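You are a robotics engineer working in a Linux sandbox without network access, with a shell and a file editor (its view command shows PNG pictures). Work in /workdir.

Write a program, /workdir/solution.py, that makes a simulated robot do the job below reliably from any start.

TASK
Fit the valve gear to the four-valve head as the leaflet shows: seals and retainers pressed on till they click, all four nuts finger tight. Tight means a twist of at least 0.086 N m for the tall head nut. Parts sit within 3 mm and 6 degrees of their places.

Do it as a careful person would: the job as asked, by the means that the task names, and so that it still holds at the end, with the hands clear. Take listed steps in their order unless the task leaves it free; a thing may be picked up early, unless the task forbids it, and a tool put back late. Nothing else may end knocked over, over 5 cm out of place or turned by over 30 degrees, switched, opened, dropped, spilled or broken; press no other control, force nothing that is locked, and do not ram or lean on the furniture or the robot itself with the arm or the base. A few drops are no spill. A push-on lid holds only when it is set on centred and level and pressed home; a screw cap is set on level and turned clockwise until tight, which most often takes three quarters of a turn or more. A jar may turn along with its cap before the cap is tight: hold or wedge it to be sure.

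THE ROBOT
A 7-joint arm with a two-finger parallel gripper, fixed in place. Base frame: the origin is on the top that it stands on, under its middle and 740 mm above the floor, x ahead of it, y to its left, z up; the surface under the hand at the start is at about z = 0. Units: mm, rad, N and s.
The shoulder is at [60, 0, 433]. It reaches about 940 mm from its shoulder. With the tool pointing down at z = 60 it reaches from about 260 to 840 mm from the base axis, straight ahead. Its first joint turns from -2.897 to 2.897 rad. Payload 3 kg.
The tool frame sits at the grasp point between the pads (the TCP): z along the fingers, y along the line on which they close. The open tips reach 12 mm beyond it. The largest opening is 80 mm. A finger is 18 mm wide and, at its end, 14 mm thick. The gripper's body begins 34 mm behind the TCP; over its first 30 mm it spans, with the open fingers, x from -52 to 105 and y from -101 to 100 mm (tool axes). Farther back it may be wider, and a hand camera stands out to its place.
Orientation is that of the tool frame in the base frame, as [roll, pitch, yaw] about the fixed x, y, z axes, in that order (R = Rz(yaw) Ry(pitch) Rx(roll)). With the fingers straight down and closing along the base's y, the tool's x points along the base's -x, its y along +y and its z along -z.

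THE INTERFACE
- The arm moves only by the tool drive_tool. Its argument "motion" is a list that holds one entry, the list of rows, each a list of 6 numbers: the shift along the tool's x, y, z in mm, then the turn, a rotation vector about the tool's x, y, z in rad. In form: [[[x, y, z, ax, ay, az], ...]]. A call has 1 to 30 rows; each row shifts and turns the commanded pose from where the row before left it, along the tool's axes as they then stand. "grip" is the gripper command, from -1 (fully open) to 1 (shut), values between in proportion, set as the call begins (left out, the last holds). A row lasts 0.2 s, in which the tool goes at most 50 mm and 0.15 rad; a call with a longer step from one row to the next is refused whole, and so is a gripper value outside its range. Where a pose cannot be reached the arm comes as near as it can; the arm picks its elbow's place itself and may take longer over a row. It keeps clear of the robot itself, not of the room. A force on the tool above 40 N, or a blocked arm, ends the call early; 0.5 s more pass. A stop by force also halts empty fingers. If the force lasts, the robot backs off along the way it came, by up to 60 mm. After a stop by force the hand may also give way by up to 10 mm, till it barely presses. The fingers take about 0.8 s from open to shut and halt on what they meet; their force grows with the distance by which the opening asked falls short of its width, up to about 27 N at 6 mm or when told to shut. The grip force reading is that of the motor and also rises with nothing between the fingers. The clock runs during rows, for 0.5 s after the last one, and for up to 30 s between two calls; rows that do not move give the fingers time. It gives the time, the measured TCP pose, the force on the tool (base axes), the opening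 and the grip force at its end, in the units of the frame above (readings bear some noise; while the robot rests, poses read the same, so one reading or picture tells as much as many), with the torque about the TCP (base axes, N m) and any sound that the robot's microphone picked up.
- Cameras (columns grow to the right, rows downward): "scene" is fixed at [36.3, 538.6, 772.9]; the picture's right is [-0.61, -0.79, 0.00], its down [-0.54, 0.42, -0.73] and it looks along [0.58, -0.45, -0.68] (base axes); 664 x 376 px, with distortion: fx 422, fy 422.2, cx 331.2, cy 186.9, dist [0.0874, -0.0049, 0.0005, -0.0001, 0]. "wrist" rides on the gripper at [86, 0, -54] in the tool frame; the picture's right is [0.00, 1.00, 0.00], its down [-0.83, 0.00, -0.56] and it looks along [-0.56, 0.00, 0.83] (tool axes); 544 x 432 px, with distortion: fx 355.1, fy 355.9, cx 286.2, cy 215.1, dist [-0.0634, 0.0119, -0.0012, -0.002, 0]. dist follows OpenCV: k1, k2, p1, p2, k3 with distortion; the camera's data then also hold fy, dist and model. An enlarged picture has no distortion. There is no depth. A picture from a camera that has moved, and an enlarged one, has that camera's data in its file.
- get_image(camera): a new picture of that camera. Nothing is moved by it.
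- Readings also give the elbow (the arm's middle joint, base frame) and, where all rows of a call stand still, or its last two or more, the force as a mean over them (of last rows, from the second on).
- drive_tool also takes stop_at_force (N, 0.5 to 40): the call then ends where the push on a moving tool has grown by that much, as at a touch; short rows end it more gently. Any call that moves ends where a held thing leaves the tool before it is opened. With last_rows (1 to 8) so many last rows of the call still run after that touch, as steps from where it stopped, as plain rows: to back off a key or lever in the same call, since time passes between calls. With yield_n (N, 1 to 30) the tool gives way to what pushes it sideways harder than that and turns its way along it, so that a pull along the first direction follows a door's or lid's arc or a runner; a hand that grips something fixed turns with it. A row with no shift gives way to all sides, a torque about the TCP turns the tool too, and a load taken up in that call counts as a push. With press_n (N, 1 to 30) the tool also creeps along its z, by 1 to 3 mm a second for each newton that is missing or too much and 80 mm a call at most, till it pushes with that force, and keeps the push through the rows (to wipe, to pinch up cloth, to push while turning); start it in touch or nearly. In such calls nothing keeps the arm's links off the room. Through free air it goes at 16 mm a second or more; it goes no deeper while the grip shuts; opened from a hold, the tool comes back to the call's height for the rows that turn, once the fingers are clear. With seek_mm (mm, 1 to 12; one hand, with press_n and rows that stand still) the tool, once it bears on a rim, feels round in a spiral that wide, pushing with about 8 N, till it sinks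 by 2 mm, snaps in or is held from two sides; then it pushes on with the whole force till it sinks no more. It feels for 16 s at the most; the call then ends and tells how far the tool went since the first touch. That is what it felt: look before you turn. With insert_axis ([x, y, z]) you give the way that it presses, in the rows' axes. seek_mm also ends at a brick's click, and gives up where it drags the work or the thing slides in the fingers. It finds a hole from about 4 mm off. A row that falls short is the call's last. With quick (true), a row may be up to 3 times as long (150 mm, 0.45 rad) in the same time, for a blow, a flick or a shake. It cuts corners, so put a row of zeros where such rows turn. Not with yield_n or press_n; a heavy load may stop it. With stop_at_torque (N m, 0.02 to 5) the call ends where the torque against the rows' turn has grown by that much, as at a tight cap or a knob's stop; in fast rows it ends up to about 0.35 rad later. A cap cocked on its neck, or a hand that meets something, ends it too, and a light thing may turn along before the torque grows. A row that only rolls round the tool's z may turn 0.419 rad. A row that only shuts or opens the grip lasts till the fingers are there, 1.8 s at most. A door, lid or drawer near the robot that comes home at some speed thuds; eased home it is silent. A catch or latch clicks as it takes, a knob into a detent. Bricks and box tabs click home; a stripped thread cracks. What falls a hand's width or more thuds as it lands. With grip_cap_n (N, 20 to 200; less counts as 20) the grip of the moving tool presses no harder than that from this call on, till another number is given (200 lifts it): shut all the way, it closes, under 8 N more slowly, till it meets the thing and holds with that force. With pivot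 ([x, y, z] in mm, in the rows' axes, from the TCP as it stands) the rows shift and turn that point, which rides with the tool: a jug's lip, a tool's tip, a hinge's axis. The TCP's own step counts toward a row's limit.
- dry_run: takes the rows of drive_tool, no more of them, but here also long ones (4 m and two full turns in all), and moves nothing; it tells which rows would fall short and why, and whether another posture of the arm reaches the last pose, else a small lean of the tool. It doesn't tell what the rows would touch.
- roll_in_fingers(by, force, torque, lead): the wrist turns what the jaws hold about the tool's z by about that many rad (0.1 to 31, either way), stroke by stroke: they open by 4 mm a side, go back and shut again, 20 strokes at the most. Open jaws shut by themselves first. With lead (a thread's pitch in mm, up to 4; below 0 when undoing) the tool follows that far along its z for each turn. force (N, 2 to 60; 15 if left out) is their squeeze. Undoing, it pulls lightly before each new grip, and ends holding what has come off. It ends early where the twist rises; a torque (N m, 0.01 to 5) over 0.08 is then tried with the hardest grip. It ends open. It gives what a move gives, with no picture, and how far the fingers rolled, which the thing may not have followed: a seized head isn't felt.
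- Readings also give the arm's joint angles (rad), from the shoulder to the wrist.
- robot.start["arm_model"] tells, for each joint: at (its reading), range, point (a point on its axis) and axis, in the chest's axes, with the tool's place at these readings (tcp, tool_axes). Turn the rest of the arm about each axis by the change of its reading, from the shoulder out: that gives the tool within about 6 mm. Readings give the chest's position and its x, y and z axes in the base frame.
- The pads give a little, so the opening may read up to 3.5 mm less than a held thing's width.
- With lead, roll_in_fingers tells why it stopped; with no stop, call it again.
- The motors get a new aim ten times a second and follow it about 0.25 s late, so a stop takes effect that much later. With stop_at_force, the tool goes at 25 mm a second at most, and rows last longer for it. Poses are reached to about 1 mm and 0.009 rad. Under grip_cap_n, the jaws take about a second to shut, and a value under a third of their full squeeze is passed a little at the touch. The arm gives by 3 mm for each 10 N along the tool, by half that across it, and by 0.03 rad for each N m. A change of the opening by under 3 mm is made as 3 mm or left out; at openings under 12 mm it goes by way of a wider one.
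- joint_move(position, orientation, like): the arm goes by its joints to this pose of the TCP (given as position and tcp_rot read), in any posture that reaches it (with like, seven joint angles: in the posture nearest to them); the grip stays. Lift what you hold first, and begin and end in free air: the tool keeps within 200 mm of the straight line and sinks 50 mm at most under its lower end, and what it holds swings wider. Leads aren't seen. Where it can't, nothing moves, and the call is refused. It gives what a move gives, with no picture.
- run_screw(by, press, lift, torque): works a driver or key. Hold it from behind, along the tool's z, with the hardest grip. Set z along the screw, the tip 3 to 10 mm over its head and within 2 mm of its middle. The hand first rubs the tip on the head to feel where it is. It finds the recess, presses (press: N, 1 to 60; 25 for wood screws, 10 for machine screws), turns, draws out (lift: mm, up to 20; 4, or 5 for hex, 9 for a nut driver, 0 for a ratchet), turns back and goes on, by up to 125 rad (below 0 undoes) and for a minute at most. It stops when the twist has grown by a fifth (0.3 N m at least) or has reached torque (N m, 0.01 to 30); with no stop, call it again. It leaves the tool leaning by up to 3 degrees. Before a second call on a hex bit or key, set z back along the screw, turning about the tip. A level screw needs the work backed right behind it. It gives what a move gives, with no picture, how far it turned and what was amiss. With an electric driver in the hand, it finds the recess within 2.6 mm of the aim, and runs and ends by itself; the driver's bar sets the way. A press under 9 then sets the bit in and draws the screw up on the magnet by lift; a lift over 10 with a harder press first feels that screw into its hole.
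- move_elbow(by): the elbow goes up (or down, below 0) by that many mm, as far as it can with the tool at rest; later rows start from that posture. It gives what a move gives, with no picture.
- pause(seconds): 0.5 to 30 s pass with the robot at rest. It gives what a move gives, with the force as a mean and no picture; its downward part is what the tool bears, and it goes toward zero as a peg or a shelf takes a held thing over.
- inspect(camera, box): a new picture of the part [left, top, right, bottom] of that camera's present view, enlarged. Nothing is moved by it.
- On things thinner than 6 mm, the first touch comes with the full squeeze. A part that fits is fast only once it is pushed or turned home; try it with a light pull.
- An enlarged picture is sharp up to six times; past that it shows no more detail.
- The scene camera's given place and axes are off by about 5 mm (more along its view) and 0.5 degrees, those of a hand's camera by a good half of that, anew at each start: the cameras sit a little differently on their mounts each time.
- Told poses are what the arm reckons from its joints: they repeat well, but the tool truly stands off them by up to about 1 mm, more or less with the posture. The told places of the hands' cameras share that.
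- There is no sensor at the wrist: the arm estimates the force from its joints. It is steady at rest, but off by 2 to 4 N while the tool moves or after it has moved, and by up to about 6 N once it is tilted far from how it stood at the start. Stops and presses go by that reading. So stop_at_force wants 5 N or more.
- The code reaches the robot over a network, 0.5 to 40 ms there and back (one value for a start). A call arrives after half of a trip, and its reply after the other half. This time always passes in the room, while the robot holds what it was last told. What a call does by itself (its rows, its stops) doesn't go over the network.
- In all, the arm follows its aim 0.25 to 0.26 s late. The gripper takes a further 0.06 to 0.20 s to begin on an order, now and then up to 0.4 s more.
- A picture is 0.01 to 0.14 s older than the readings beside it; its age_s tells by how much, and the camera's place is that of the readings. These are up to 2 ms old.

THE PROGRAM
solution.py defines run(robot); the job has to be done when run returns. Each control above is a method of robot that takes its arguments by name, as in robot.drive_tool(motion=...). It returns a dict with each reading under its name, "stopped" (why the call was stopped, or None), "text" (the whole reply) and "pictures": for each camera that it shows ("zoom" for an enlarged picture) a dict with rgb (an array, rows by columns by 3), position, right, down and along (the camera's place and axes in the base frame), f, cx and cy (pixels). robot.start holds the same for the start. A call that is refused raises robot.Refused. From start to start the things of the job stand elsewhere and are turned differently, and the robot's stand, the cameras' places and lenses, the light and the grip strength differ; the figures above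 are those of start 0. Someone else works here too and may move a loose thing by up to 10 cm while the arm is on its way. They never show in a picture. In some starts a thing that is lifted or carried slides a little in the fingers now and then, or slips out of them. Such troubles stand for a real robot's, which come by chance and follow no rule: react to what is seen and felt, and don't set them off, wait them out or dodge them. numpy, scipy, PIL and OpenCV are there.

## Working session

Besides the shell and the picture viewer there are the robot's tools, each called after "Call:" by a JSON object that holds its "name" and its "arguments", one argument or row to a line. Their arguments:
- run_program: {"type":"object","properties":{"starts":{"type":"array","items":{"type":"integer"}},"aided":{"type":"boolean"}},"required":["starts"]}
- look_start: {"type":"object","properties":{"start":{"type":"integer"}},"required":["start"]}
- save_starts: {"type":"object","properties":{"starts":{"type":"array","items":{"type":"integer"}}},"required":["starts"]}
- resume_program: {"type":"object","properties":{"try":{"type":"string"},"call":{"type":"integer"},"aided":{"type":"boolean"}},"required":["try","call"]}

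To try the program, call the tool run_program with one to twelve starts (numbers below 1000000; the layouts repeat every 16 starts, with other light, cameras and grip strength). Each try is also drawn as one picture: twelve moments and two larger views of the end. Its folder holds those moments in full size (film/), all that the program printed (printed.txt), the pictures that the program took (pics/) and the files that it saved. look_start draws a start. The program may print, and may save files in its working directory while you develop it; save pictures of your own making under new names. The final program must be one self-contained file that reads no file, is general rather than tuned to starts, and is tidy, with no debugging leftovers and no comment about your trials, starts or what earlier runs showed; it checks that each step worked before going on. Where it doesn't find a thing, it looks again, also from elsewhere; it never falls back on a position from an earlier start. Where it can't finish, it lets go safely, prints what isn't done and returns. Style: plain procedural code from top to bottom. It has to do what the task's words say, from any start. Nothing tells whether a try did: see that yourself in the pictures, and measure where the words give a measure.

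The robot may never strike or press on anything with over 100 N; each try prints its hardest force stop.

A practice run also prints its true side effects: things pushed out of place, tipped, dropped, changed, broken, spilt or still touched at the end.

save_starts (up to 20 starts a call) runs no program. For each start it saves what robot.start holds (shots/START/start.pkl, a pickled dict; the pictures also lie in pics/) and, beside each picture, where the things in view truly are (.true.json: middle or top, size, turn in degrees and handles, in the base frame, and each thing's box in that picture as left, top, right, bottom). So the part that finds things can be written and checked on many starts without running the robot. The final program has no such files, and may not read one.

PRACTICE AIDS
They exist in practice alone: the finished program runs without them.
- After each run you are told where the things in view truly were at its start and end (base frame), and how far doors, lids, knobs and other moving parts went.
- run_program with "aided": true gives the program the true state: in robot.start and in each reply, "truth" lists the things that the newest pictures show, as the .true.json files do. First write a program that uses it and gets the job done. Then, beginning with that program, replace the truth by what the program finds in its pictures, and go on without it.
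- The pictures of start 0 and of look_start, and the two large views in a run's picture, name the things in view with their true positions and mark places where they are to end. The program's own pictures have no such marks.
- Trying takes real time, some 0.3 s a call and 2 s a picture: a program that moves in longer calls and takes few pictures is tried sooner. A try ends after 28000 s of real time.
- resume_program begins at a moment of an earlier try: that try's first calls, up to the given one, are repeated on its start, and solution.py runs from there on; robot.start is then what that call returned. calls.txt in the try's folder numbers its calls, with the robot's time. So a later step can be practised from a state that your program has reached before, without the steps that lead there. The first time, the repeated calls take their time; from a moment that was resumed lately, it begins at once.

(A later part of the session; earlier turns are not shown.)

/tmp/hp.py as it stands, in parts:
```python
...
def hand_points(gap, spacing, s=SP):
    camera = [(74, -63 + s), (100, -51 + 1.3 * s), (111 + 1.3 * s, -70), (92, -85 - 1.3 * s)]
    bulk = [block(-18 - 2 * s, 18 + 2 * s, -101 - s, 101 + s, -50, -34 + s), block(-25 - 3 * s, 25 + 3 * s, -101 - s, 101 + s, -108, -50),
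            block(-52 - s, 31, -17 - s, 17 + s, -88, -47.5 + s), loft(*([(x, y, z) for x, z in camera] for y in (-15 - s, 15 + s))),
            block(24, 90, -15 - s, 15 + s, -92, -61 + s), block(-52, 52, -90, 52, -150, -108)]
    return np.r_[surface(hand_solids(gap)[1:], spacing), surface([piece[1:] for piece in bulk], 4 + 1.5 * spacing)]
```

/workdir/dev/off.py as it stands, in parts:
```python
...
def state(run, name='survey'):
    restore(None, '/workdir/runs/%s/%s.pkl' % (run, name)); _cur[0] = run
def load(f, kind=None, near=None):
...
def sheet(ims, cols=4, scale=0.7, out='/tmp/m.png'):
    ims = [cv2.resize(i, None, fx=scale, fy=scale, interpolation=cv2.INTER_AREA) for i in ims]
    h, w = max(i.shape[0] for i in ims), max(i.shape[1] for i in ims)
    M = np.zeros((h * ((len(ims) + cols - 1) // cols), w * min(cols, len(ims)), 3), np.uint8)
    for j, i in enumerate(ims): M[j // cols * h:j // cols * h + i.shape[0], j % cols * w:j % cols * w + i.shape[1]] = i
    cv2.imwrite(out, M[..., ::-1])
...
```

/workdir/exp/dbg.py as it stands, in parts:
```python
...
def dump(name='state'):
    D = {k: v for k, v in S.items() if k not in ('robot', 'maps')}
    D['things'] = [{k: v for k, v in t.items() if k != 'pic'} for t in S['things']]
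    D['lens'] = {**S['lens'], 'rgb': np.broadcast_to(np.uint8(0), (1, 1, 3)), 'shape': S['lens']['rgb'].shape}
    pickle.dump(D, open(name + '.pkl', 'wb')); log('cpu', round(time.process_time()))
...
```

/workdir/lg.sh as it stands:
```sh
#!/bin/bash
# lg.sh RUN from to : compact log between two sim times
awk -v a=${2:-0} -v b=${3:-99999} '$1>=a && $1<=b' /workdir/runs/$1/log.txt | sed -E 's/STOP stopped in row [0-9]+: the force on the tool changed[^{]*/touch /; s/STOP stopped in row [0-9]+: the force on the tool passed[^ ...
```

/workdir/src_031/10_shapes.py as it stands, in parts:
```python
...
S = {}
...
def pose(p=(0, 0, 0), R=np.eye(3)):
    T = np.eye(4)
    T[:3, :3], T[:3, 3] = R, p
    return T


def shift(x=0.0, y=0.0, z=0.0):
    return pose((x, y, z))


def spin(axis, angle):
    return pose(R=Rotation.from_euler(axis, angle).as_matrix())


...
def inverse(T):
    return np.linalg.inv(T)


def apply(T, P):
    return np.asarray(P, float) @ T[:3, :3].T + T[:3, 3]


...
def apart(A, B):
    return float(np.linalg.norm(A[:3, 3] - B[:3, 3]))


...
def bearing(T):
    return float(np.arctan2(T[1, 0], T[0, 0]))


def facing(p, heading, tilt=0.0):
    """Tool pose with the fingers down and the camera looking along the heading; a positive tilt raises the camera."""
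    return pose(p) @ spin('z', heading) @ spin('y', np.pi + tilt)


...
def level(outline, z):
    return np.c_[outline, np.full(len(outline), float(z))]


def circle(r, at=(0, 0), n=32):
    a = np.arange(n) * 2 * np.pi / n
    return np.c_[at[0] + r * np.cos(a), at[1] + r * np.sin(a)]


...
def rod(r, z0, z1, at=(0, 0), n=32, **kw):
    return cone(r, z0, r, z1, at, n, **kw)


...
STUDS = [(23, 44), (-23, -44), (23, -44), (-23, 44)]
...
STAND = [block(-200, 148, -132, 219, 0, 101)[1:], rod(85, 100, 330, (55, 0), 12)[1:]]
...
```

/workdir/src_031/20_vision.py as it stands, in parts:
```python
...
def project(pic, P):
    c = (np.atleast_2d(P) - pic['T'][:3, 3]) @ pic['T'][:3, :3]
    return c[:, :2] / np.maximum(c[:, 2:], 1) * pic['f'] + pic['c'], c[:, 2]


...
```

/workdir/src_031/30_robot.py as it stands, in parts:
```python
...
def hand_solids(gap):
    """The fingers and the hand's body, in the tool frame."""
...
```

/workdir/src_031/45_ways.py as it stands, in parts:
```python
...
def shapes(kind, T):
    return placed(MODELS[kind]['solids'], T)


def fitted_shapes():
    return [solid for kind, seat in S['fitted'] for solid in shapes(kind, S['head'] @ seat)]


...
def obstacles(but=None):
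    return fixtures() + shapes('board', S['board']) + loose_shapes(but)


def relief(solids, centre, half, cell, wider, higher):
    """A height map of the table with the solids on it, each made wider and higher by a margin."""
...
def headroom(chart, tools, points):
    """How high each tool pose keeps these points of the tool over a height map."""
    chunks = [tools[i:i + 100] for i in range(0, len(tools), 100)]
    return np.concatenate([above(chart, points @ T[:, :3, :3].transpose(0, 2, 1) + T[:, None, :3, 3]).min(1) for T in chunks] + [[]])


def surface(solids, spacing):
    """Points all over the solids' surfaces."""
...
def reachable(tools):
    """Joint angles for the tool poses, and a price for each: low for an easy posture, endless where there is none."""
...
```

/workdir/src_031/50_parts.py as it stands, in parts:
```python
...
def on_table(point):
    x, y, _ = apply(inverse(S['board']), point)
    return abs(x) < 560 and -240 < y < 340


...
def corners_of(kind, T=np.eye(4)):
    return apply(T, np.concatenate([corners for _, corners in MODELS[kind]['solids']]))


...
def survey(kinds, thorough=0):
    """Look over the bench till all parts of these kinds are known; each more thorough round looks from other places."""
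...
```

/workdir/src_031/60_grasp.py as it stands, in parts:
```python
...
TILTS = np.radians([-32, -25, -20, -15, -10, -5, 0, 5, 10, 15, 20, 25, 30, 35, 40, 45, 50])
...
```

```bash
cd /workdir && grep -H "SLIP" runs/03*/log.txt runs/028*/log.txt | sed -E 's/ +/ /g; s/runs.//; s/log.txt://' | cut -c1-120; for s in 4; do grep -B12 -A6 "SLIP" runs/031_start$s/log.txt | sed -E 's/ +/ /g' | cut -c1-200; done
```

```text
031_start11/ 614.8 SLIP since 4.2 at [-173.88 0.58 67.49]
031_start4/1174.5 SLIP since 8.8 at [ 182.71 -101.9 72.31]
031_start4/1534.3 SLIP since 5.5 at [ 9.24 -73.22 133.37]
031_start5/ 463.7 SLIP since 4.6 at [-215.01 83.51 68.79]
031_start5/ 508.8 SLIP since 2.5 at [-182.52 -17.02 67.49]
031_start7/ 693.6 SLIP since 4.8 at [-68.4 -45.26 122.04]
031_start7/1527.6 SLIP since 5.0 at [ 181.56 -115.05 78. ]
028_start0/ 555.9 SLIP since 4.2 at [-64.28 -16.61 135.33]
1132.9 plan 8.36 width 16 tool z [-0. 0. -1.] G [-0. 0. 7.] set 0
1138.2 hover 0.87 [-0.4 -0.67 -0. ] 90
1148.2 miss [-0.24 0.54 0.2 0.21 -0.13 0.21]
1149.1 gap 15.6 of 16
1150.5 place [164.86 -79.59 19.49 81.38 45.71 -46.01]
1161.7 examine nut 59 0.85 [ 340.13 -273.29 18.5 ] [ 0.52 0.53 -0.6 ] 90
1161.7 plan 5.53 width 14.5 tool z [-0.71 -0. -0.71] G [-2. 0. 9.] set -32
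1166.5 hover 0.84 [-0.4 -0.13 -0. ] 90
1170.9 miss [ 0.36 -0.03 -0.1 0.01 0.09 0.16]
1171.8 gap 13.9 of 14.5
1173.1 place [ 179.86 -109.59 20.98 -1.73 13.87 75. ]
1174.5 ! p [ 366.5 -260.9 79.5] F [ 1.2 -1.5 -1. ] gap 0.0 STOP stopped in row 29: the held thing left the tool; the commanded pose is now the measured one 
1174.5 SLIP since 8.8 at [ 182.71 -101.9 72.31]
1180.6 SEEK nut [ 361.93 -255.93 72.96] 1 1
1185.9 spot 0.86 [-0.07 -0.19] nut 54 0.88 [ 326.76 -286.6 20. ] 180
1191.2 examine nut 46 0.76 [ 328.45 -287.03 20. ] [ 1.69 -0.43 0. ] 180
1191.2 plan 9.13 width 14.5 tool z [-0.77 -0.03 -0.64] G [-2. -0. 9.] set -32
1194.8 hover 0.88 [-0.52 0.57 -0. ] 180
1194.8 plan 9.14 width 14.5 tool z [-0.75 -0.13 -0.64] G [-2. 0. 9.] set -32
--
1492.3 hover 0.86 [-0.19 -0.03 -0. ] 0
1505.6 miss [-0.5 0.04 0.1 -0.03 0. -0.27]
1506.6 gap 14.1 of 14.5
1507.9 place [ 120.09 -108.54 19.35 0. -0. -60.1 ]
1511.2 ! p [ 372.2 -318.7 27.1] F [ 1.4 -2.4 0.7] gap 14.1 STOP stopped in row 4: the force on the tool changed by as much as was asked; the commanded pose now lies on the ro 
1518.8 examine nut 60 0.84 [ 370.39 -318.06 20. ] [ 0.69 0.66 -0.2 ] 0
1518.8 plan 0.0 width 13 tool z [ 0. 0. -1.] G [-0. -0. 10.] direct
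1523.5 hover 0.88 [ 0.5 -0.64 -0. ] 0
1530.7 miss [-0. 0.11 -0.2 0.21 -0.11 0.16]
1531.8 gap 12.3 of 13
1533.2 inhand 0.89 [0.09 0.11 0.39] [ 0.16 -0.31 0.1 ]
1534.3 ! p [ 334.5 -430. 144.6] F [ 2.3 -0.3 -0.2] gap 0.0 STOP stopped in row 14: the held thing left the tool; the commanded pose is now the measured one {'heard': 'thud'}
1534.3 SLIP since 5.5 at [ 9.24 -73.22 133.37]
1537.3 SEEK nut [ 334.71 -429.66 134.02] 1 1
1537.3 ! p [ 334.4 -430.2 145.6] F [ 1.9 -0.4 -0.3] gap 0.0 {'heard': 'thud, thud'}
1541.8 spot 0.79 [-0.15 -0.29] nut 8 0.0 [ 283.64 -408.08 74.65] 180
1541.8 spot 0.65 [-0.17 -0.29] nut -6 0.29 [ 202.49 -399.98 73.15] 90
1541.8 spot 0.61 [-0.16 -0.24] nut 6 0.29 [ 391.97 -395.66 18.5 ] 90
1541.8 spot 0.59 [-0.16 -0.25] nut 4 0.29 [ 392.24 -490.62 18.5 ] 90
```

```bash
cd /workdir && for r in 031_start11 031_start5 031_start7 028_start0; do echo "--- $r"; grep -A9 -B2 "SLIP" runs/$r/log.txt | grep -v " miss \| gap [0-9.]* of\|hover" | sed -E 's/ +/ /g; s/STOP stopped in//' | cut -c1-150; done
```

```text
--- 031_start11
 613.9 inhand 0.65 [-0.64 0.36 -0.64] [ 0.11 -5.07 -0.02]
 614.8 ! p [ 582.9 -356.4 82.9] F [ 1. -1. 1.2] gap 0.0  row 9: the held thing left the tool; the commanded pose is now the measured one 
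 614.8 SLIP since 4.2 at [-173.88 0.58 67.49]
 616.8 SEEK spring [ 583.61 -356.99 68.14] 1 1
 619.5 spot 0.98 [-0.1 -0.23] nut 20 0.59 [ 588.53 -368.63 20. ] 180
 619.5 spot 0.59 [-0.03 -0.16] dowel 6 0.36 [ 468.42 -344.08 28.15] 90
 619.5 spot 0.32 [0.07 0.07] dowel 10 0.0 [ 372.55 -129.52 18. ] 90
 619.5 spot 0.3 [0.06 0.05] dowel 5 0.0 [ 355.79 -112.81 18. ] 90
 619.5 spot 0.23 [-0.01 -0.02] dowel -11 0.0 [ 609.48 -557.31 6.55] 70
 636.6 spot 0.58 [-0.19 -0.26] dowel 10 0.33 [ 570.39 -237.66 28.15] 90
 636.6 spot 0.42 [-0.13 -0.15] nut -5 0.52 [ 474.55 -123.83 18.9 ] 72
 636.6 spot 0.41 [-0.23 -0.28] nut 22 0.0 [ 471.47 -274.69 73.15] 90
--- 031_start5
 462.4 place [-180.47 -20. 29.64 12.51 13.3 -33.17]
 463.7 ! p [708.3 125. 78.4] F [ 0.3 -1.8 -0.7] gap 0.0  row 8: the held thing left the tool; the commanded pose is now the measured one 
 463.7 SLIP since 4.6 at [-215.01 83.51 68.79]
 465.7 SEEK spring [705.05 126.83 69.44] 1 1
 469.4 spot 1.28 [-0.37 -0.6 ] spring 48 0.85 [679.71 124.05 23.5 ] 90
 472.8 examine spring 47 0.8 [680.34 123.34 23.5 ] [ 0.63 -0.7 0. ] 90
 472.8 plan 4.82 width 23.0 tool z [-0. -0.77 -0.64] G [ 0. -0. 5.] set -32
 484.4 place [-180.47 -20. 28.35 -123.32 127.9 12.06]
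 498.5 examine spring 45 0.93 [671.96 227.11 29. ] [ 1.4 -2.77 -1.99] 0
--
 508.8 inhand 0.66 [-0.12 0.16 -0.24] [-0.53 0.49 0.01]
 508.8 ! p [672.3 227.3 83.2] F [-0.2 0.2 -0.8] gap 0.0  row 1: the held thing left the tool; the commanded pose is now the measured one 
 508.8 SLIP since 2.5 at [-182.52 -17.02 67.49]
 509.9 SEEK spring [672.62 227.38 68.14] 1 1
 512.8 spot 0.34 [-0.17 -0.34] spring 26 0.0 [458.69 225.02 83.65] 0
 518.1 spot 1.35 [-0.29 -0.52] spring 59 0.98 [675.09 227.93 29. ] 0
 521.9 examine spring 47 0.97 [674.65 227.95 29. ] [-0.45 0.02 0. ] 0
 521.9 plan 0.0 width 23 tool z [ 0. -0. -1.] G [ 0. 0. 15.] direct
 532.3 inhand 0.65 [ 0.05 0.09 -0.19] [0.05 0.75 0.06]
--- 031_start7
 692.5 inhand 0.89 [0.41 0.16 0.03] [ 0.02 -0.44 0.02]
 693.6 ! p [ 256.4 -509.3 137.1] F [ 0.4 -3. -1.2] gap 0.0  row 10: the held thing left the tool; the commanded pose is now the measured one 
 693.6 SLIP since 4.8 at [-68.4 -45.26 122.04]
 696.0 SEEK retainer [ 255.63 -508.79 122.69] 1 1
 699.8 spot 0.75 [0.05 0.38] retainer 82 0.86 [ 283.23 -523.16 28.15] 0
 699.8 spot 0.61 [-0.17 -0.24] dowel -3 0.28 [ 343.69 -391.05 18. ] 90
 699.8 spot 0.6 [-0.06 -0.17] dowel -11 0.0 [ 137.9 -520.02 23. ] 90
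 699.8 spot 0.57 [-0.17 -0.24] dowel 16 0.51 [ 338.33 -492.24 18. ] 90
 699.8 spot 0.4 [ 0.13 -0.23] dowel 30 0.38 [ 202.19 -504.77 28.15] 90
 699.8 spot 0.33 [-0.16 -0.25] nut 1 0.0 [ 189.26 -470.78 73.15] 90
 699.8 spot 0.31 [-0.15 -0.24] dowel 0 0.0 [ 225.37 -473.78 74.65] 0
 699.8 spot 0.31 [-0.16 -0.26] dowel 12 0.0 [ 168.81 -413.07 72.65] 90
--
1526.2 place [210.32 -95.16 19.48 39.69 80.83 5.87]
1527.6 ! p [ 323.5 -269.9 87.1] F [ 2.3 -3.7 -0.4] gap 0.0  row 10: the held thing left the tool; the commanded pose is now the measured one {'heard':
1527.6 SLIP since 5.0 at [ 181.56 -115.05 78. ]
1529.9 SEEK nut [ 325.48 -259.08 78.65] 2 1
1532.7 spot 0.66 [-0.17 -0.24] nut 13 0.44 [ 340.71 -389.13 18.5 ] 90
1532.7 spot 0.59 [-0.18 -0.2 ] nut 0 0.31 [ 283.04 -359.32 28.65] 90
1532.7 spot 0.56 [-0.1 -0.19] dowel -5 0.35 [ 144.29 -355.25 28.15] 90
1532.7 spot 0.56 [-0.17 -0.29] nut 67 0.84 [ 410.57 -361.54 6.5 ] 90
1532.7 spot 0.55 [-0.18 -0.3 ] nut 3 0.0 [ 162.39 -415.9 74.65] 0
1532.7 spot 0.39 [-0.16 -0.27] nut -14 0.29 [ 265.42 -405.68 73.15] 90
1532.7 spot 0.32 [ 0.13 -0.24] dowel 7 0.19 [ 134.32 -408.23 28.15] 90
1532.7 spot 0.31 [-0.08 -0.14] dowel -4 0.55 [ 152.92 -103.45 18.55] 65
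--- 028_start0
 554.8 inhand 0.63 [0.26 0.08 0.41] [0.04 0.03 0. ]
 555.9 ! p [604.1 27.1 151. ] F [ 2. -1.1 0.3] gap 0.0  row 8: the held thing left the tool; the commanded pose is now the measured one 
 555.9 SLIP since 4.2 at [-64.28 -16.61 135.33]
 557.7 SEEK spring [604.03 27.06 135.98]
 557.7 ! p [548. -58.3 279.9] F [-0.3 -0.9 0.3] gap 80.0 {'heard': 'thud, thud'}
 568.6 examine spring 59 0.77 [701.9 179.8 17. ] [ 0.89 -0.47 -0. ] 0
 568.6 plan 0.0 width 23 tool z [ 0. -0. -1.] G [ 0. -0. 15.] direct
 582.9 inhand 0.61 [-0.71 0.37 -0.59] [-0.32 -3.13 -0.02]
 587.1 head 0.71 [ 0.01 -0.18 -0.02]
```

```bash
cd /workdir && ./lg.sh 031_start10 1392 1560 150 | grep -v "spot\|cpu" | head -70; for s in 0 2 3 4 5 7 8 9 13 15; do echo "--- $s"; awk '/===== dowel/{f=1} /===== carrier/{f=0} f' runs/031_start$s/log.txt | grep "lower\|press\|FAILED" | sed -E 's/ +/ /g; s/miss.*//' | cut -c1-60 | tr '\n' '|'; echo; done
```

```text
1392.4 seen 0.72 [ 0.18 -0.6 0.25 -0.03 -1.03 -0.09]
1392.4 ===== dowel [23. 44. 92.]
1395.4 examine dowel 24 0.77 [634.74 244.13 20. ] [ 0. -0.7 0. ] 0
1395.4 plan 1.1 width 12 tool z [ 0. -0. -1.] G [ 0. -0. 15.] direct
1403.0 hover 0.9 [0.25 0.68 0. ] 0
1406.8 miss [-0.1 0.3 -0.2 0.02 0.06 0.2 ]
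1407.7 gap 10.8 of 12
1409.0 inhand 0.91 [-0.53 0.14 -0.56] [ 0.22 -0.12 0.02]
1416.2 head 0.78 [ 0.02 -0.33 -0.01]
1416.2 inhand 0.72 [-0.1 0.02 0.08] [ 0.16 -0.05 0.01]
1424.1 lower -0.8 F 2.7 miss [-0.16 0.09]
1429.8 ! p [532. 225.7 117.3] F [-2. 0.7 2.6] gap 9.8 touch 
1431.0 lower 4.4 F 3.4 miss [ 0.09 -0.07]
1433.3 ! p [531.9 225.4 117.4] F [-2.1 1. 2.7] gap 9.8 touch 
1434.4 lower 4.5 F 3.6 miss [-0.01 -0.37]
1436.7 ! p [531.9 225.7 117.2] F [-1.1 1.5 2.2] gap 9.5 touch 
1437.8 lower 4.3 F 2.9 miss [-0.01 -0.07]
1441.5 ! p [531.9 225.2 123.4] F [-2. 0.9 2.2] gap 9.2 touch 
1444.5 lower 10.5 F 3.1 miss [-0.01 -0.57]
1446.8 ! p [532.1 225.4 123.4] F [-2.7 0.5 2.7] gap 9.5 touch 
1447.9 lower 10.5 F 3.9 miss [ 0.19 -0.37]
1450.2 ! p [532.2 225.5 123.3] F [-1.9 2. 3.1] gap 9.5 touch 
1451.3 lower 10.4 F 4.1 miss [ 0.29 -0.27]
1452.8 INSERT FAILED
1452.8 SEEK dowel [530.5 224.35 92.65] 1 0
1458.2 examine dowel 56 0.85 [636.35 448.77 20. ] [-0.42 -0.53 0. ] 0
1458.2 plan 0.0 width 12 tool z [-0. 0. -1.] G [ 0. -0. 15.] direct
1468.9 hover 0.83 [ 0.74 -0.61 -0. ] 0
1475.6 miss [-0.17 0.28 0.2 0.09 -0.11 -0.14]
1476.7 gap 10.8 of 12
1478.1 inhand 0.87 [-0.24 0.09 -0.02] [ 0.37 -0.28 0. ]
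1482.8 head 0.75 [0.66 0.34 0.04]
1482.8 inhand 0.71 [-0.06 0. 0.06] [ 0.41 -0.17 0.01]
1486.0 ! p [530.5 224.6 126.1] F [-1.7 1.2 1.6] gap 10.8 touch 
1488.5 lower 7.3 F 2.6 miss [-0.23 -0.31]
1490.9 ! p [530.5 224.9 125.1] F [-0.8 1.7 2.1] gap 10.8 touch 
1492.0 lower 6.3 F 2.8 miss [-0.23 -0.01]
1495.3 lower 6.1 F 18.3 miss [ 0.07 -0.31]
1497.6 place [ 149.07 -79.34 19.35 0. 0. -150.07]
1507.6 examine dowel 39 0.71 [707.68 226.56 20. ] [ 0.72 -0.34 -0.16] 0
1507.6 plan 0.0 width 12 tool z [ 0. -0. -1.] G [ 0. -0. 15.] direct
1513.6 hover 0.85 [-0.16 0.69 0. ] 0
1517.5 miss [-0.22 -0.06 -0.5 0.09 0.11 0.12]
1518.7 gap 10.8 of 12
1520.0 inhand 0.78 [-0.02 0.17 -0.38] [-0.02 -0.05 -0.01]
1524.3 head 0.77 [-0.19 -0.35 -0.07]
1524.3 inhand 0.68 [ 0.1 -0. -0.09] [-0.02 -0.06 0.01]
1528.7 ! p [530.9 225.1 124.8] F [-1.1 1. 2.1] gap 10.8 touch 
1531.3 lower 5.8 F 2.6 miss [-0.25 0.26]
1534.3 lower 5.6 F 18.4 miss [-0.15 0.46]
1537.3 lower 5.5 F 15.1 miss [-0.15 0.36]
1539.7 place [-135.8 85.93 19.35 0. -0. -110. ]
1543.6 ! p [389.4 142.7 35. ] F [-1.4 0.9 1.6] gap 10.8 touch 
1550.0 examine dowel 53 0.83 [388.86 142.61 20. ] [-0.24 -0.16 0.03] 0
1550.0 plan 0.13 width 12 tool z [ 0. -0. -1.] G [ 0. 0. 15.] direct
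1553.8 hover 0.84 [-0.32 -0.04 -0. ] 0
1557.8 miss [-0.33 0.14 -0.2 -0.32 0.11 0.13]
1558.7 gap 10.8 of 12
1560.0 inhand 0.81 [-0.16 0.19 -0.33] [-0.27 -0.11 -0.01]
--- 0
 752.1 lower 0.1 F 1.3 | 757.5 lower 4.1 F 1.7 | 760.9 lower 4.0 F 1.8 | 764.3 lower 3.6 F 1.1 | 765.6 press 7 0.1 F 18.3| 826.4 lower -0.2 F 0.9 | 831.0 lower 1.4 F 0.8 | 832.1 press 7 0.1 F 15.4|
--- 2
1076.2 lower -0.2 F 2.1 |1082.0 lower 1.6 F 1.9 |1083.2 press 7 0.1 F 18.3|1132.1 lower -0.3 F 2.9 |1138.1 lower 1.9 F 2.1 |1141.6 lower 0.3 F 2.0 |1142.7 press 7 0.1 F 15.6|
--- 3
 871.5 lower 0.0 F 2.9 | 876.4 lower 1.8 F 2.1 | 879.8 lower 0.5 F 2.4 | 880.9 press 7 0.2 F 20.0|
--- 4
 933.1 lower -0.3 F 2.8 | 943.2 lower 3.8 F 1.0 | 946.6 lower 3.7 F 1.0 | 950.0 lower 3.7 F 2.7 | 951.3 press 7 -1.6 F 16.6|1021.0 lower -0.7 F 2.9 |1029.2 lower 1.2 F 2.4 |1030.3 press 7 -0.5 F 14.6|
--- 5
 870.2 lower 0.2 F 1.2 | 875.6 lower 4.4 F 1.0 | 879.0 lower 4.3 F 1.0 | 882.4 lower 4.3 F 3.4 | 889.8 lower 2.4 F 1.8 | 893.5 lower -0.2 F 1.4 | 894.6 press 7 -0.6 F 17.0| 949.6 lower -0.0 F 0.4 | 954.3 lower 2.0 F 1.7 | 957.8 lower 0.7 F 1.5 | 959.0 press 7 0.4 F 19.2|
--- 7
1023.1 lower -0.2 F 2.7 |1027.7 lower 1.8 F 3.0 |1031.1 lower 0.4 F 1.8 |1032.2 press 7 -0.6 F 18.1|1053.7 AIM FAILED|1117.5 lower -0.3 F 2.7 |1127.9 lower 2.7 F 1.6 |1131.3 lower 1.5 F 2.4 |1132.5 press 7 0.9 F 20.7|
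--- 8
 895.4 lower -0.6 F 2.2 | 902.4 lower 2.2 F 1.1 | 905.8 lower 0.8 F 1.3 | 906.9 press 7 0.3 F 19.1| 930.2 AIM FAILED| 958.6 lower -0.6 F 2.8 | 968.8 lower 2.4 F 1.9 | 972.4 lower 0.7 F 2.4 | 974.2 press 7 -0.2 F 15.0|
--- 9
 914.5 lower 0.4 F 4.4 | 920.7 ! p [ 445.9 -140.1 113.3] F [-1.3 -0.4 2.4] gap 9.5 S| 922.0 lower 0.5 F 2.8 | 923.1 press 7 -0.0 F 24.9| 958.6 ! p [428.3 77.4 28.3] F [-0.9 -0.1 0.5] gap 11.2 STOP| 989.0 lower -0.0 F 1.9 | 992.3 ! p [ 544.7 -114.4 114.6] F [-1.4 -0.2 1.9] gap 9.9 S| 993.7 lower 1.7 F 2.4 | 996.0 ! p [ 544.7 -114.4 114.2] F [-1.2 -0.2 2.8] gap 9.9 S| 997.1 lower 1.3 F 3.1 | 998.2 press 7 0.7 F 22.6|
--- 13
 896.6 lower -0.7 F 2.0 | 907.0 lower 1.2 F 2.2 | 908.1 press 7 0.3 F 19.9| 965.9 lower -0.8 F 1.9 | 975.1 lower 1.6 F 1.8 | 976.2 press 7 0.3 F 16.2|
--- 15
 902.2 lower 0.1 F 1.3 | 911.6 lower 0.6 F 0.3 | 912.8 press 7 0.3 F 19.3| 960.8 lower -0.1 F 1.1 | 966.4 lower 4.6 F 1.1 | 969.8 lower 4.4 F 1.3 | 973.2 lower 4.4 F 1.4 | 981.4 lower 4.6 F 1.1 | 984.8 lower 3.9 F 1.4 | 988.3 lower 1.3 F 1.3 | 989.4 press 7 0.4 F 18.0|
```

```bash
cd /workdir/dev && cat > t_dow.py <<'E'
from off import *
state('031_start10', 's12'); S['head'] = np.eye(4)
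solids = shapes('head', np.eye(4)) + fitted_shapes() + [rod(19, -59, -53.9, T=shift(z=89) @ spin('x', -np.pi/2))[1:]]
print([k for k, _ in S['fitted']])
for at in STUDS[:2]:
    keep = [s for s in solids if not (np.abs(s[1][:, :2].mean(0) - at).max() < 1 and s[1][:, 2].max() > 110)]
    charts = [relief(keep, (*at, 0), 60, 0.25, m, 0) for m in (0, 0.5, 1, 1.5, 2, 2.5)]
    for h in (-45, -40, -35, -30, -25, -20, -10, 0, 15, 30):
        row = []
        for s in (-3, -1.5, 0, 1.5, 3):
            T = facing((*at, 112.2), np.radians(h + (180 if at[0] < 0 else 0))) @ shift(x=-s)
            P = surface(hand_solids(9.8)[1:], 0.6)
            row.append(' '.join('%4.1f' % min(headroom(c, T[None], P)[0], 9) for c in charts[::2]))
        print(at, h, ' | '.join(row))
E
python3 t_dow.py
```

```text
['seal', 'seal', 'seal', 'seal', 'spring', 'spring', 'spring', 'spring', 'retainer', 'retainer', 'retainer', 'retainer', 'camshaft']
(23, 44) -45 -3.1 -3.7 -3.8 | -3.1 -3.5 -3.7 | -2.9 -3.2 -3.5 | -2.4 -2.8 -3.1 | -1.8 -2.4 -2.8
(23, 44) -40 -3.3 -3.6 -3.7 | -3.0 -3.3 -3.6 | -2.5 -2.9 -3.2 | -1.3 -2.5 -2.9 |  0.4 -1.1 -2.4
(23, 44) -35 -3.1 -3.4 -3.6 | -2.6 -3.0 -3.3 | -1.1 -2.5 -2.9 |  0.2 -1.3 -2.4 |  1.7  0.4 -1.1
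(23, 44) -30 -2.2 -3.1 -3.4 | -1.1 -2.0 -3.0 |  0.2 -1.1 -2.0 |  1.7  0.6 -1.3 |  3.3 -1.4 -2.1
(23, 44) -25 -1.1 -2.0 -2.8 |  0.2 -1.1 -2.0 |  1.7  0.4 -1.1 |  2.9 -1.4 -2.1 | -1.5 -2.6 -3.8
(23, 44) -20 -0.0 -1.1 -2.0 |  1.5  0.2 -1.3 |  2.9 -1.4 -2.0 | -1.4 -2.6 -4.3 | -3.1 -4.4 -4.6
(23, 44) -10  2.5 -1.3 -2.0 | -1.3 -2.0 -4.3 | -2.6 -4.3 -4.5 | -4.3 -4.5 -4.7 | -4.5 -4.7 -6.8
(23, 44) 0 -1.4 -3.2 -4.4 | -2.6 -4.4 -4.6 | -4.4 -4.5 -4.7 | -4.4 -4.6 -4.8 | -4.5 -4.7 -4.8
(23, 44) 15  6.1 -4.4 -4.6 |  8.1 -4.4 -4.6 |  9.0 -4.4 -4.6 |  9.0 -4.4 -4.6 |  9.0 -4.4 -4.6
(23, 44) 30 -4.3 -4.5 -4.7 | -4.3 -4.5 -4.7 | -4.3 -4.5 -4.6 | -2.6 -4.5 -4.6 | -2.0 -4.4 -4.6
(-23, -44) -45 -3.1 -3.7 -3.8 | -3.1 -3.5 -3.7 | -2.9 -3.2 -3.5 | -2.4 -2.8 -3.1 | -1.8 -2.4 -2.8
(-23, -44) -40 -3.3 -3.6 -3.7 | -3.0 -3.3 -3.6 | -2.5 -2.9 -3.2 | -1.3 -2.5 -2.9 |  0.4 -1.1 -2.4
(-23, -44) -35 -3.1 -3.4 -3.6 | -2.6 -3.0 -3.3 | -1.1 -2.5 -2.9 |  0.2 -1.3 -2.4 |  1.7  0.4 -1.1
(-23, -44) -30 -2.2 -3.1 -3.4 | -1.1 -2.0 -3.0 |  0.2 -1.1 -2.0 |  1.7  0.6 -1.3 |  3.3 -1.4 -2.1
(-23, -44) -25 -1.1 -2.0 -2.8 |  0.2 -1.1 -2.0 |  1.7  0.4 -1.1 |  2.9 -1.4 -2.1 | -1.5 -2.6 -3.8
(-23, -44) -20 -0.0 -1.1 -2.0 |  1.5  0.2 -1.3 |  2.9 -1.4 -2.0 | -1.4 -2.6 -4.3 | -3.1 -4.4 -4.6
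(-23, -44) -10  0.7 -1.3 -2.0 | -1.3 -2.0 -4.3 | -2.6 -4.3 -4.5 | -4.3 -4.5 -4.7 | -4.5 -4.7 -6.8
(-23, -44) 0 -1.4 -3.2 -4.4 | -2.6 -4.4 -4.6 | -4.4 -4.5 -4.7 | -4.4 -4.6 -4.8 | -4.5 -4.7 -4.8
(-23, -44) 15 -4.6 -5.3 -6.2 | -3.4 -4.4 -5.4 | -1.9 -4.4 -4.6 | -0.5 -4.4 -4.6 |  0.9 -4.4 -4.6
(-23, -44) 30 -6.8 -7.1 -7.4 | -6.4 -6.7 -7.0 | -5.7 -6.2 -6.6 | -5.0 -5.6 -6.1 | -3.4 -4.9 -5.4
```

```bash
cd /workdir/dev && cat > t_dist.py <<'E'
from off import *
import matplotlib
E
python3 -c "import matplotlib" 2>&1 | tail -1; cat > t_dist.py <<'E'
from off import *
import os
col = dict(seal=(0,160,0), spring=(40,60,230), retainer=(220,170,0), nut=(0,0,0), dowel=(200,0,200), camshaft=(0,190,190), carrier=(230,0,0))
A = np.full((700, 1200, 3), 255, np.uint8); B = np.full((1000, 600, 3), 255, np.uint8)
L = {}
for s in range(16):
    run = [r for r in ('031_start%d' % s, '029_start%d' % s, '028_start%d' % s) if os.path.exists('/workdir/runs/%s/survey.pkl' % r)][0]
    state(run); Bd = S['board']
    L[s] = dict(board=Bd, head=S['head'], leaflet=S['leaflet'], things=[(t['kind'], t['T']) for t in S['things']])
    base = apply(inverse(Bd), (0, 0, 0)); lf = inverse(Bd) @ S['leaflet']
    r = [np.hypot(t['T'][0,3], t['T'][1,3]) for t in S['things']]
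    print(s, Bd[:2,3].round(), round(np.degrees(bearing(Bd))), 'base in board', base[:2].round(), 'leaflet', lf[:2,3].round(), round(np.degrees(bearing(lf))), 'r', round(min(r)), round(max(r)), len(r))
    for t in S['things']:
        p = apply(inverse(Bd), t['T'][:3,3]); cv2.circle(A, (int(600+p[0]), int(350-p[1])), 5, col[t['kind']], -1)
        p = t['T'][:3,3]; cv2.circle(B, (int(60+p[0]/1.8), int(500-p[1]/1.8)), 3, col[t['kind']], -1)
    cv2.drawMarker(A, (int(600+base[0]), int(350-base[1])), (0,0,0))
cv2.rectangle(A, (600-349, 350+149), (600+349, 350-129), (0,0,0)); cv2.rectangle(A, (600-87, 350+79), (600+87, 350-79), (0,0,0))
cv2.rectangle(B, (0, int(500+132/1.8)), (int(60+148/1.8), int(500-219/1.8)), (0,0,0))
M = np.full((1000, 1800, 3), 255, np.uint8); M[:700, :1200] = A; M[:, 1200:] = B
cv2.imwrite('/tmp/m.png', cv2.resize(M[..., ::-1], None, fx=0.75, fy=0.75, interpolation=cv2.INTER_AREA))
pickle.dump(L, open('/workdir/data/layouts.pkl', 'wb'))
E
python3 t_dist.py
```

```text
ModuleNotFoundError: No module named 'matplotlib'
0 [539.  11.] 180 base in board [539.  11.] leaflet [-44. 205.] -7 r 217 880 20
1 [440. 310.] -180 base in board [440. 310.] leaflet [ 60. 229.] 12 r 314 887 20
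2 [540. 210.] -180 base in board [541. 210.] leaflet [-96. 213.] 2 r 285 894 21
3 [440. 260.] 180 base in board [440. 260.] leaflet [ 26. 217.] -4 r 205 842 20
4 [ 260. -439.] 90 base in board [440. 259.] leaflet [-38. 192.] 0 r 273 847 23
5 [491. 210.] -180 base in board [491. 210.] leaflet [-110.  211.] -5 r 298 886 20
6 [ 496. -127.] 135 base in board [441. 260.] leaflet [-89. 210.] 7 r 250 797 20
7 [ 211. -440.] 90 base in board [440. 211.] leaflet [ 18. 224.] -7 r 237 852 21
8 [490. 260.] 180 base in board [490. 260.] leaflet [-89. 222.] -4 r 308 889 21
9 [ 496. -128.] 135 base in board [441. 259.] leaflet [-61. 188.] 2 r 264 867 20
10 [544. 178.] 45 base in board [-510.  260.] leaflet [ 31. 222.] -11 r 198 892 21
11 [ 461. -234.] 135 base in board [492. 160.] leaflet [ 29. 182.] -2 r 234 891 20
12 [ 460. -162.] 135 base in board [440. 211.] leaflet [ 16. 185.] -4 r 237 860 20
13 [491. 210.] -180 base in board [491. 210.] leaflet [-88. 194.] -3 r 253 867 21
14 [440. 209.] 180 base in board [440. 209.] leaflet [-37. 190.] -3 r 237 833 20
15 [490. 260.] 180 base in board [490. 260.] leaflet [ 55. 218.] -7 r 308 899 21
```

View /tmp/m.png

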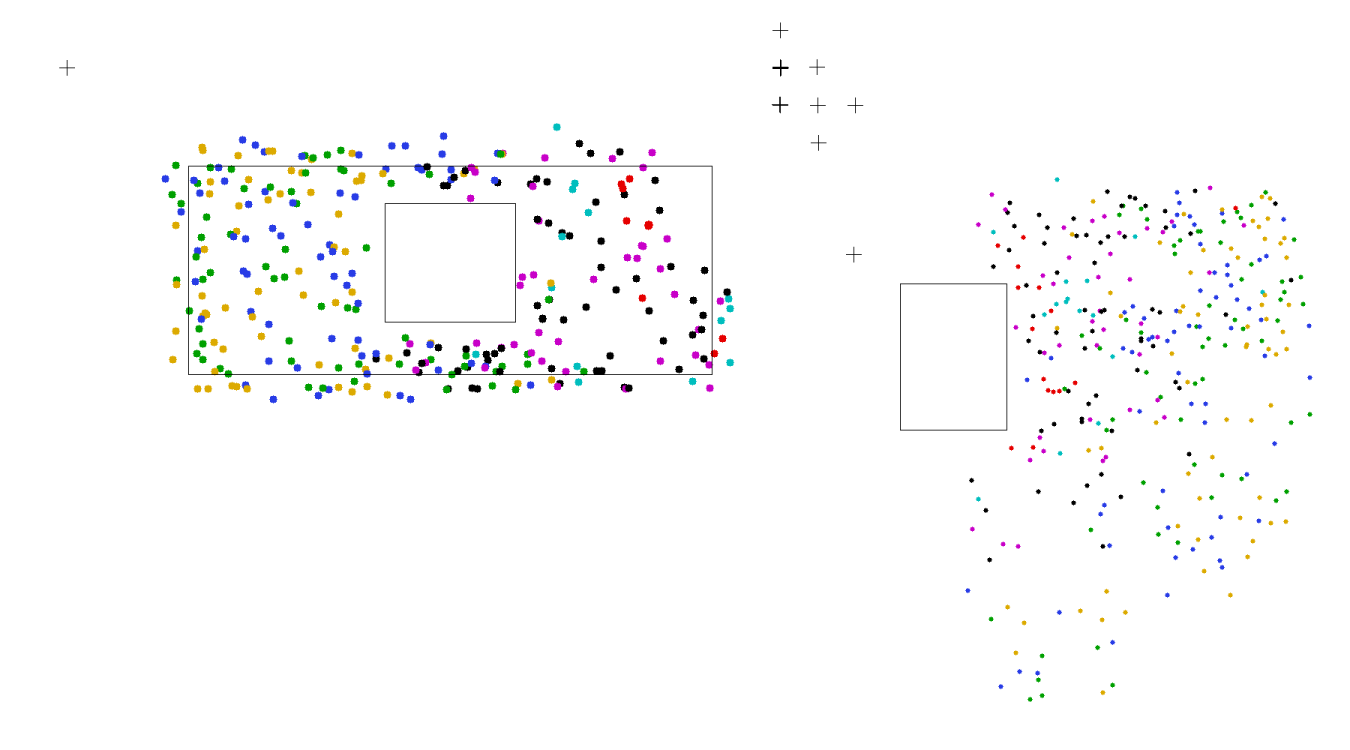

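```bash
cd /workdir/dev && cat > /tmp/sh.py <<'E'
def pushes(thing):
    """Ways to push a part over the ground with one open finger: where the tool starts and how it moves; the roomiest first."""
    T, corners, hand = thing['T'], corners_of(thing['kind'], thing['T']), [hand_points(80, k) for k in (30, 2.5)]
    low, top, found = corners[:, 2].min(), corners[:, 2].max(), []
    charts = [relief(obstacles(thing), T[:3, 3], 380, 1, margin, 1) for margin in (0.5, 3)]
    own = relief(shapes(thing['kind'], T), T[:3, 3], 380, 1, 0.5, 0)
    for d in level(circle(1, n=24), 0):
        track = np.array([pose(k * d) for k in range(0, 131, 10)])
        clear = [headroom(charts[0], U[None], corners + (0, 0, 2.5))[0] > 0 and on_table(T[:3, 3] + 1.5 * U[:3, 3]) for U in track[1:]]
        track, behind = track[:np.argmin(clear + [False]) + 1], (corners - T[:3, 3]) @ d
        tips = [(*(T[:3, 3] + d * (behind.min() - b))[:2], z) for b in range(4, 25, 4) for z in np.linspace(low + 5, top - 1, 3)]
        turns = [facing((0, 0, 0), np.arctan2(d[1], d[0]) + k * np.pi / 2, tilt) @ spin('x', lean) @ shift(0, side * 47, -12)
                 for k in range(4) for tilt in TILTS[1::2] for lean in (-0.3, -0.15, 0, 0.15, 0.3) for side in (-1, 1)]
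        tools = (np.array([pose(tip) for tip in tips])[:, None] @ turns).reshape(-1, 4, 4)
        for chart, points in ((charts[0], hand[0]), (own, hand[1]), (charts[0], hand[1])):
            tools = tools[headroom(chart, tools, points) > 0]
        if len(tools) and len(track) > 2:
            reach = np.cumprod([headroom(charts[0], U @ tools, hand[1]) > 0 for U in track], 0).sum(0) - 1
            price = reachable(tools)[1] + reachable(track[reach] @ tools)[1] - reach / 2 + 2 * (headroom(charts[1], tools, hand[1]) < 0)
            price += (tools[:, 2, 3] - low) / 20 + 2 * (1 + tools[:, 2, 2])
            i = price.argmin()
            if np.isfinite(price[i]) and reach[i] > 1:
                found.append((price[i], tools[i], track[reach[i]]))
    return sorted(found, key=lambda c: c[0])
E
cat > t_push.py <<'E'
from off import *
import time
exec(open('/tmp/sh.py').read())
pic, poses = load(sys.argv[1])
for t in S['things']: t['failed'] = []
t = min(S['things'], key=lambda t: apart(t['T'], poses[0])); t['T'] = poses[0]
t0 = time.time(); r = pushes(t); print(time.time() - t0)
for p, tool, U in r: print(round(p, 2), U[:3, 3], tool[:3, 3], 'z', tool[:3, 2], 'x', tool[:3, 0], 'y', tool[:3, 1], apply(tool, [(0, 47, 12), (0, -47, 12)]).round().tolist())
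E
python3 t_push.py /workdir/runs/031_start3/d0922_119_ex_dowel_86.pkl
```

```text
1.5924463272094727
1.7 [ -0. -20.   0.] [178.39 172.68  32.12] z [-0.42  0.15 -0.9 ] x [-0.91  0.    0.42] y [0.06 0.99 0.14] [[176.0, 221.0, 28.0], [170.0, 128.0, 15.0]]
```

```bash
cd /workdir/dev && cat > t_st.py <<'E'
from off import *
ims = []
fs = ['/workdir/runs/031_start3/d0902_118_hov_carrier_76.pkl', '/workdir/runs/031_start3/d0898_117_ex_carrier_80.pkl'] + sorted(glob.glob('/workdir/runs/031_start3/d00*wide.pkl'))[1:2]
for f in fs:
    pic, poses = load(f); im = pic['rgb'].copy()
    print(pic['T'][:3,3])
    for z, c in ((100, (255,0,0)), (60, (0,255,0)), (70, (0,255,255))):
        P = np.r_[np.linspace((148,-132,z), (148,219,z), 200), np.linspace((148,219,z), (-50,219,z), 100)]
        uv, d = project(pic, P)
        for (u, v), dd in zip(uv, d):
            if dd > 10 and abs(u) < 2000 and abs(v) < 2000: cv2.circle(im, (int(u), int(v)), 1, c, -1)
    ims.append(np.clip(im.astype(float) ** 0.75 * 4.6, 0, 255).astype(np.uint8))
im = cv2.imread('/workdir/runs/031_start3/film/00_0s.png')[..., ::-1]; ims.append(cv2.resize(im[100:240, 170:370], None, fx=2.7, fy=2.7, interpolation=cv2.INTER_CUBIC))
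sheet(ims, 2, 1.0)
E
python3 t_st.py
```

```text
[167.6  211.26 180.91]
[199.64 251.36 267.92]
[188.05 249.17 451.64]
```

View /tmp/m.png

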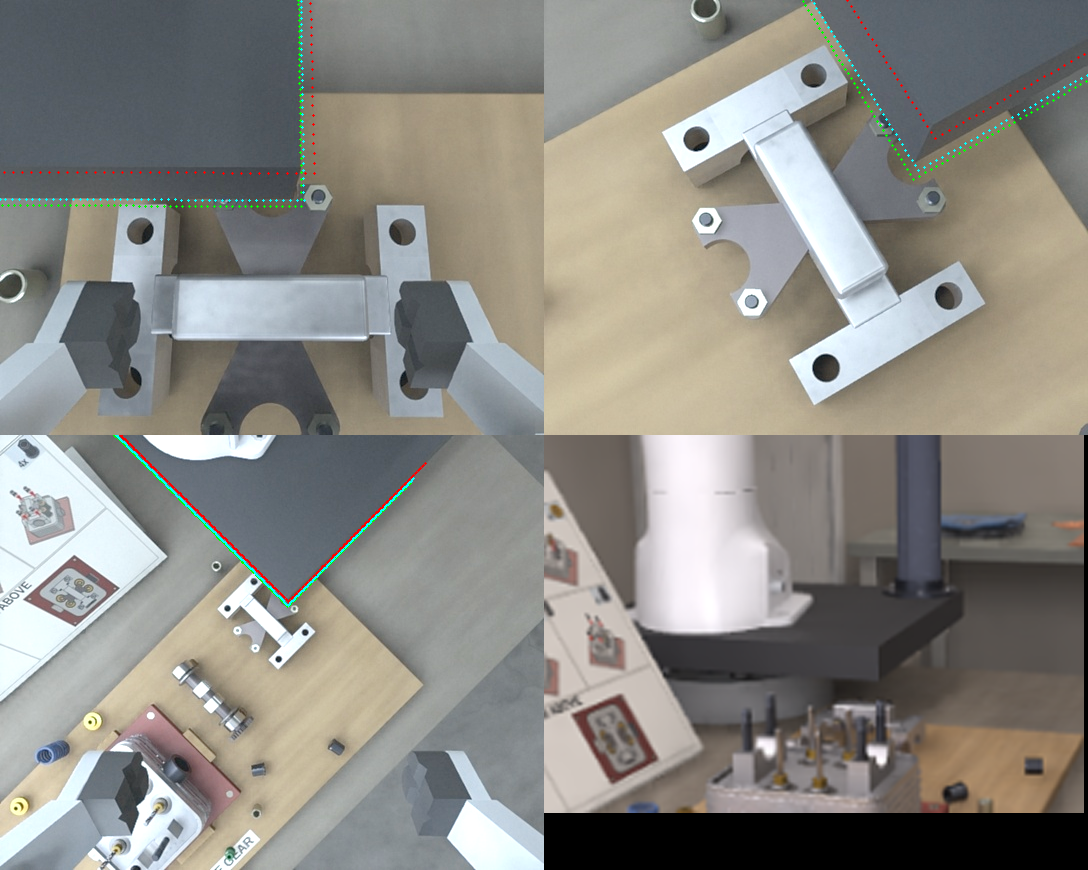

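```bash
cd /workdir/dev && cat > /tmp/sh.py <<'E'
def pushes(thing):
    """Ways to push a part along with one open finger, the easiest first: the tool's pose behind it, and its shift."""
    T, corners, hand = thing['T'], corners_of(thing['kind'], thing['T']), hand_points(80, 2.5)
    low, top, found = corners[:, 2].min(), corners[:, 2].max(), []
    others = obstacles(thing)
    tight, roomy = (relief(others, T[:3, 3], 380, 1, margin, 1) for margin in (0.5, 3))
    near = relief([s for s in others if s is not STAND[0]] + shapes(thing['kind'], T), T[:3, 3], 380, 1, 0.5, 1)
    for d in level(circle(1, n=24), 0):
        track = np.array([pose(k * d) for k in range(20, 131, 10)])
        clear = (headroom(tight, track, corners + (0, 0, 2.5)) > 0) & [on_table(T[:3, 3] + 1.5 * U[:3, 3]) for U in track]
        track, behind = track[:np.argmin([*clear, False])], T[:3, 3] + d * ((corners - T[:3, 3]) @ d).min()
        tips = np.array([pose((*(behind - b * d)[:2], z)) for b in range(4, 25, 4) for z in np.linspace(low + 5, top - 1, 3)])
        turns = [facing((0, 0, 0), np.arctan2(d[1], d[0]) + k * np.pi / 2, tilt) @ spin('x', lean) @ shift(0, side * 47, -12)
                 for k in range(4) for tilt in TILTS[1::2] for lean in (-0.3, -0.15, 0, 0.15, 0.3) for side in (-1, 1)]
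        tools = (tips[:, None] @ turns).reshape(-1, 4, 4)
        for chart, points in ((near, hand[::40]), (tight, hand[hand[:, 2] < -10]), (near, hand), (tight, hand - (0, 0, 25))):
            tools = tools[headroom(chart, tools, points) > 0]
        if len(tools) and len(track):
            reach = np.cumprod([headroom(tight, U @ tools, hand) > 0 for U in track], 0).sum(0)
            price = reachable(tools)[1] + reachable(track[reach - 1] @ tools)[1] - reach / 2 + 99 * (reach == 0)
            price += 2 * (headroom(roomy, tools, hand[hand[:, 2] < -10]) < 0) + (tools[:, 2, 3] - low) / 10 + 2 * tools[:, 2, 2]
            i = price.argmin()
            found += [(price[i], tools[i], track[reach[i] - 1])] * int(price[i] < 50)
    return sorted(found, key=lambda c: c[0])
E
python3 t_push.py /workdir/runs/031_start3/d0922_119_ex_dowel_86.pkl
```

```text
3.1756999492645264
1.31 [ -0. -30.   0.] [178.39 176.68  32.12] z [-0.42  0.15 -0.9 ] x [-0.91  0.    0.42] y [0.06 0.99 0.14] [[176.0, 225.0, 28.0], [170.0, 132.0, 15.0]]
2.09 [  7.76 -28.98   0.  ] [165.39 174.1   37.98] z [-0.47  0.18 -0.87] x [-0.88 -0.23  0.42] y [-0.13  0.96  0.27] [[154.0, 221.0, 40.0], [166.0, 131.0, 15.0]]
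2.34 [38.64 10.35  0.  ] [151.91 151.87  27.93] z [-0.73  0.11 -0.68] x [-0.68 -0.18  0.71] y [-0.05  0.98  0.21] [[141.0, 199.0, 30.0], [145.0, 107.0, 10.0]]
```

```bash
cd /workdir/dev && sed -e 's/^            tools = tools\[headroom(chart, tools, points) > 0\]/            h = headroom(chart, tools, points); tools = tools[h > 0]; d[0] > 0.9 and print(d, len(track), len(tools), h.max() if len(h) else None)/' -e 's/^            i = price.argmin()/            i = price.argmin(); d[0] > 0.9 and print("reach", reach, price)/' /tmp/sh.py > /tmp/sh2.py && sed 's/sh.py/sh2.py/' t_push.py > t_push2.py && python3 t_push2.py /workdir/runs/031_start3/d0922_119_ex_dowel_86.pkl
```

```text
[1. 0. 0.] 12 798 18.326255385007887
[1. 0. 0.] 12 4 8.607318527245958
[1. 0. 0.] 12 0 -0.5961839395917785
[1. 0. 0.] 12 0 None
[0.97 0.26 0.  ] 3 634 18.32625538500789
[0.97 0.26 0.  ] 3 6 13.697267923073749
[0.97 0.26 0.  ] 3 3 6.14626170822633
[0.97 0.26 0.  ] 3 3 15.115331005885317
reach [3 3 3] [2.84 2.34 2.87]
[ 0.97 -0.26  0.  ] 12 838 18.326255385007887
[ 0.97 -0.26  0.  ] 12 0 -36.78195309099797
[ 0.97 -0.26  0.  ] 12 0 None
[ 0.97 -0.26  0.  ] 12 0 None
3.5146539211273193
1.31 [ -0. -30.   0.] [178.39 176.68  32.12] z [-0.42  0.15 -0.9 ] x [-0.91  0.    0.42] y [0.06 0.99 0.14] [[176.0, 225.0, 28.0], [170.0, 132.0, 15.0]]
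2.09 [  7.76 -28.98   0.  ] [165.39 174.1   37.98] z [-0.47  0.18 -0.87] x [-0.88 -0.23  0.42] y [-0.13  0.96  0.27] [[154.0, 221.0, 40.0], [166.0, 131.0, 15.0]]
2.34 [38.64 10.35  0.  ] [151.91 151.87  27.93] z [-0.73  0.11 -0.68] x [-0.68 -0.18  0.71] y [-0.05  0.98  0.21] [[141.0, 199.0, 30.0], [145.0, 107.0, 10.0]]
```

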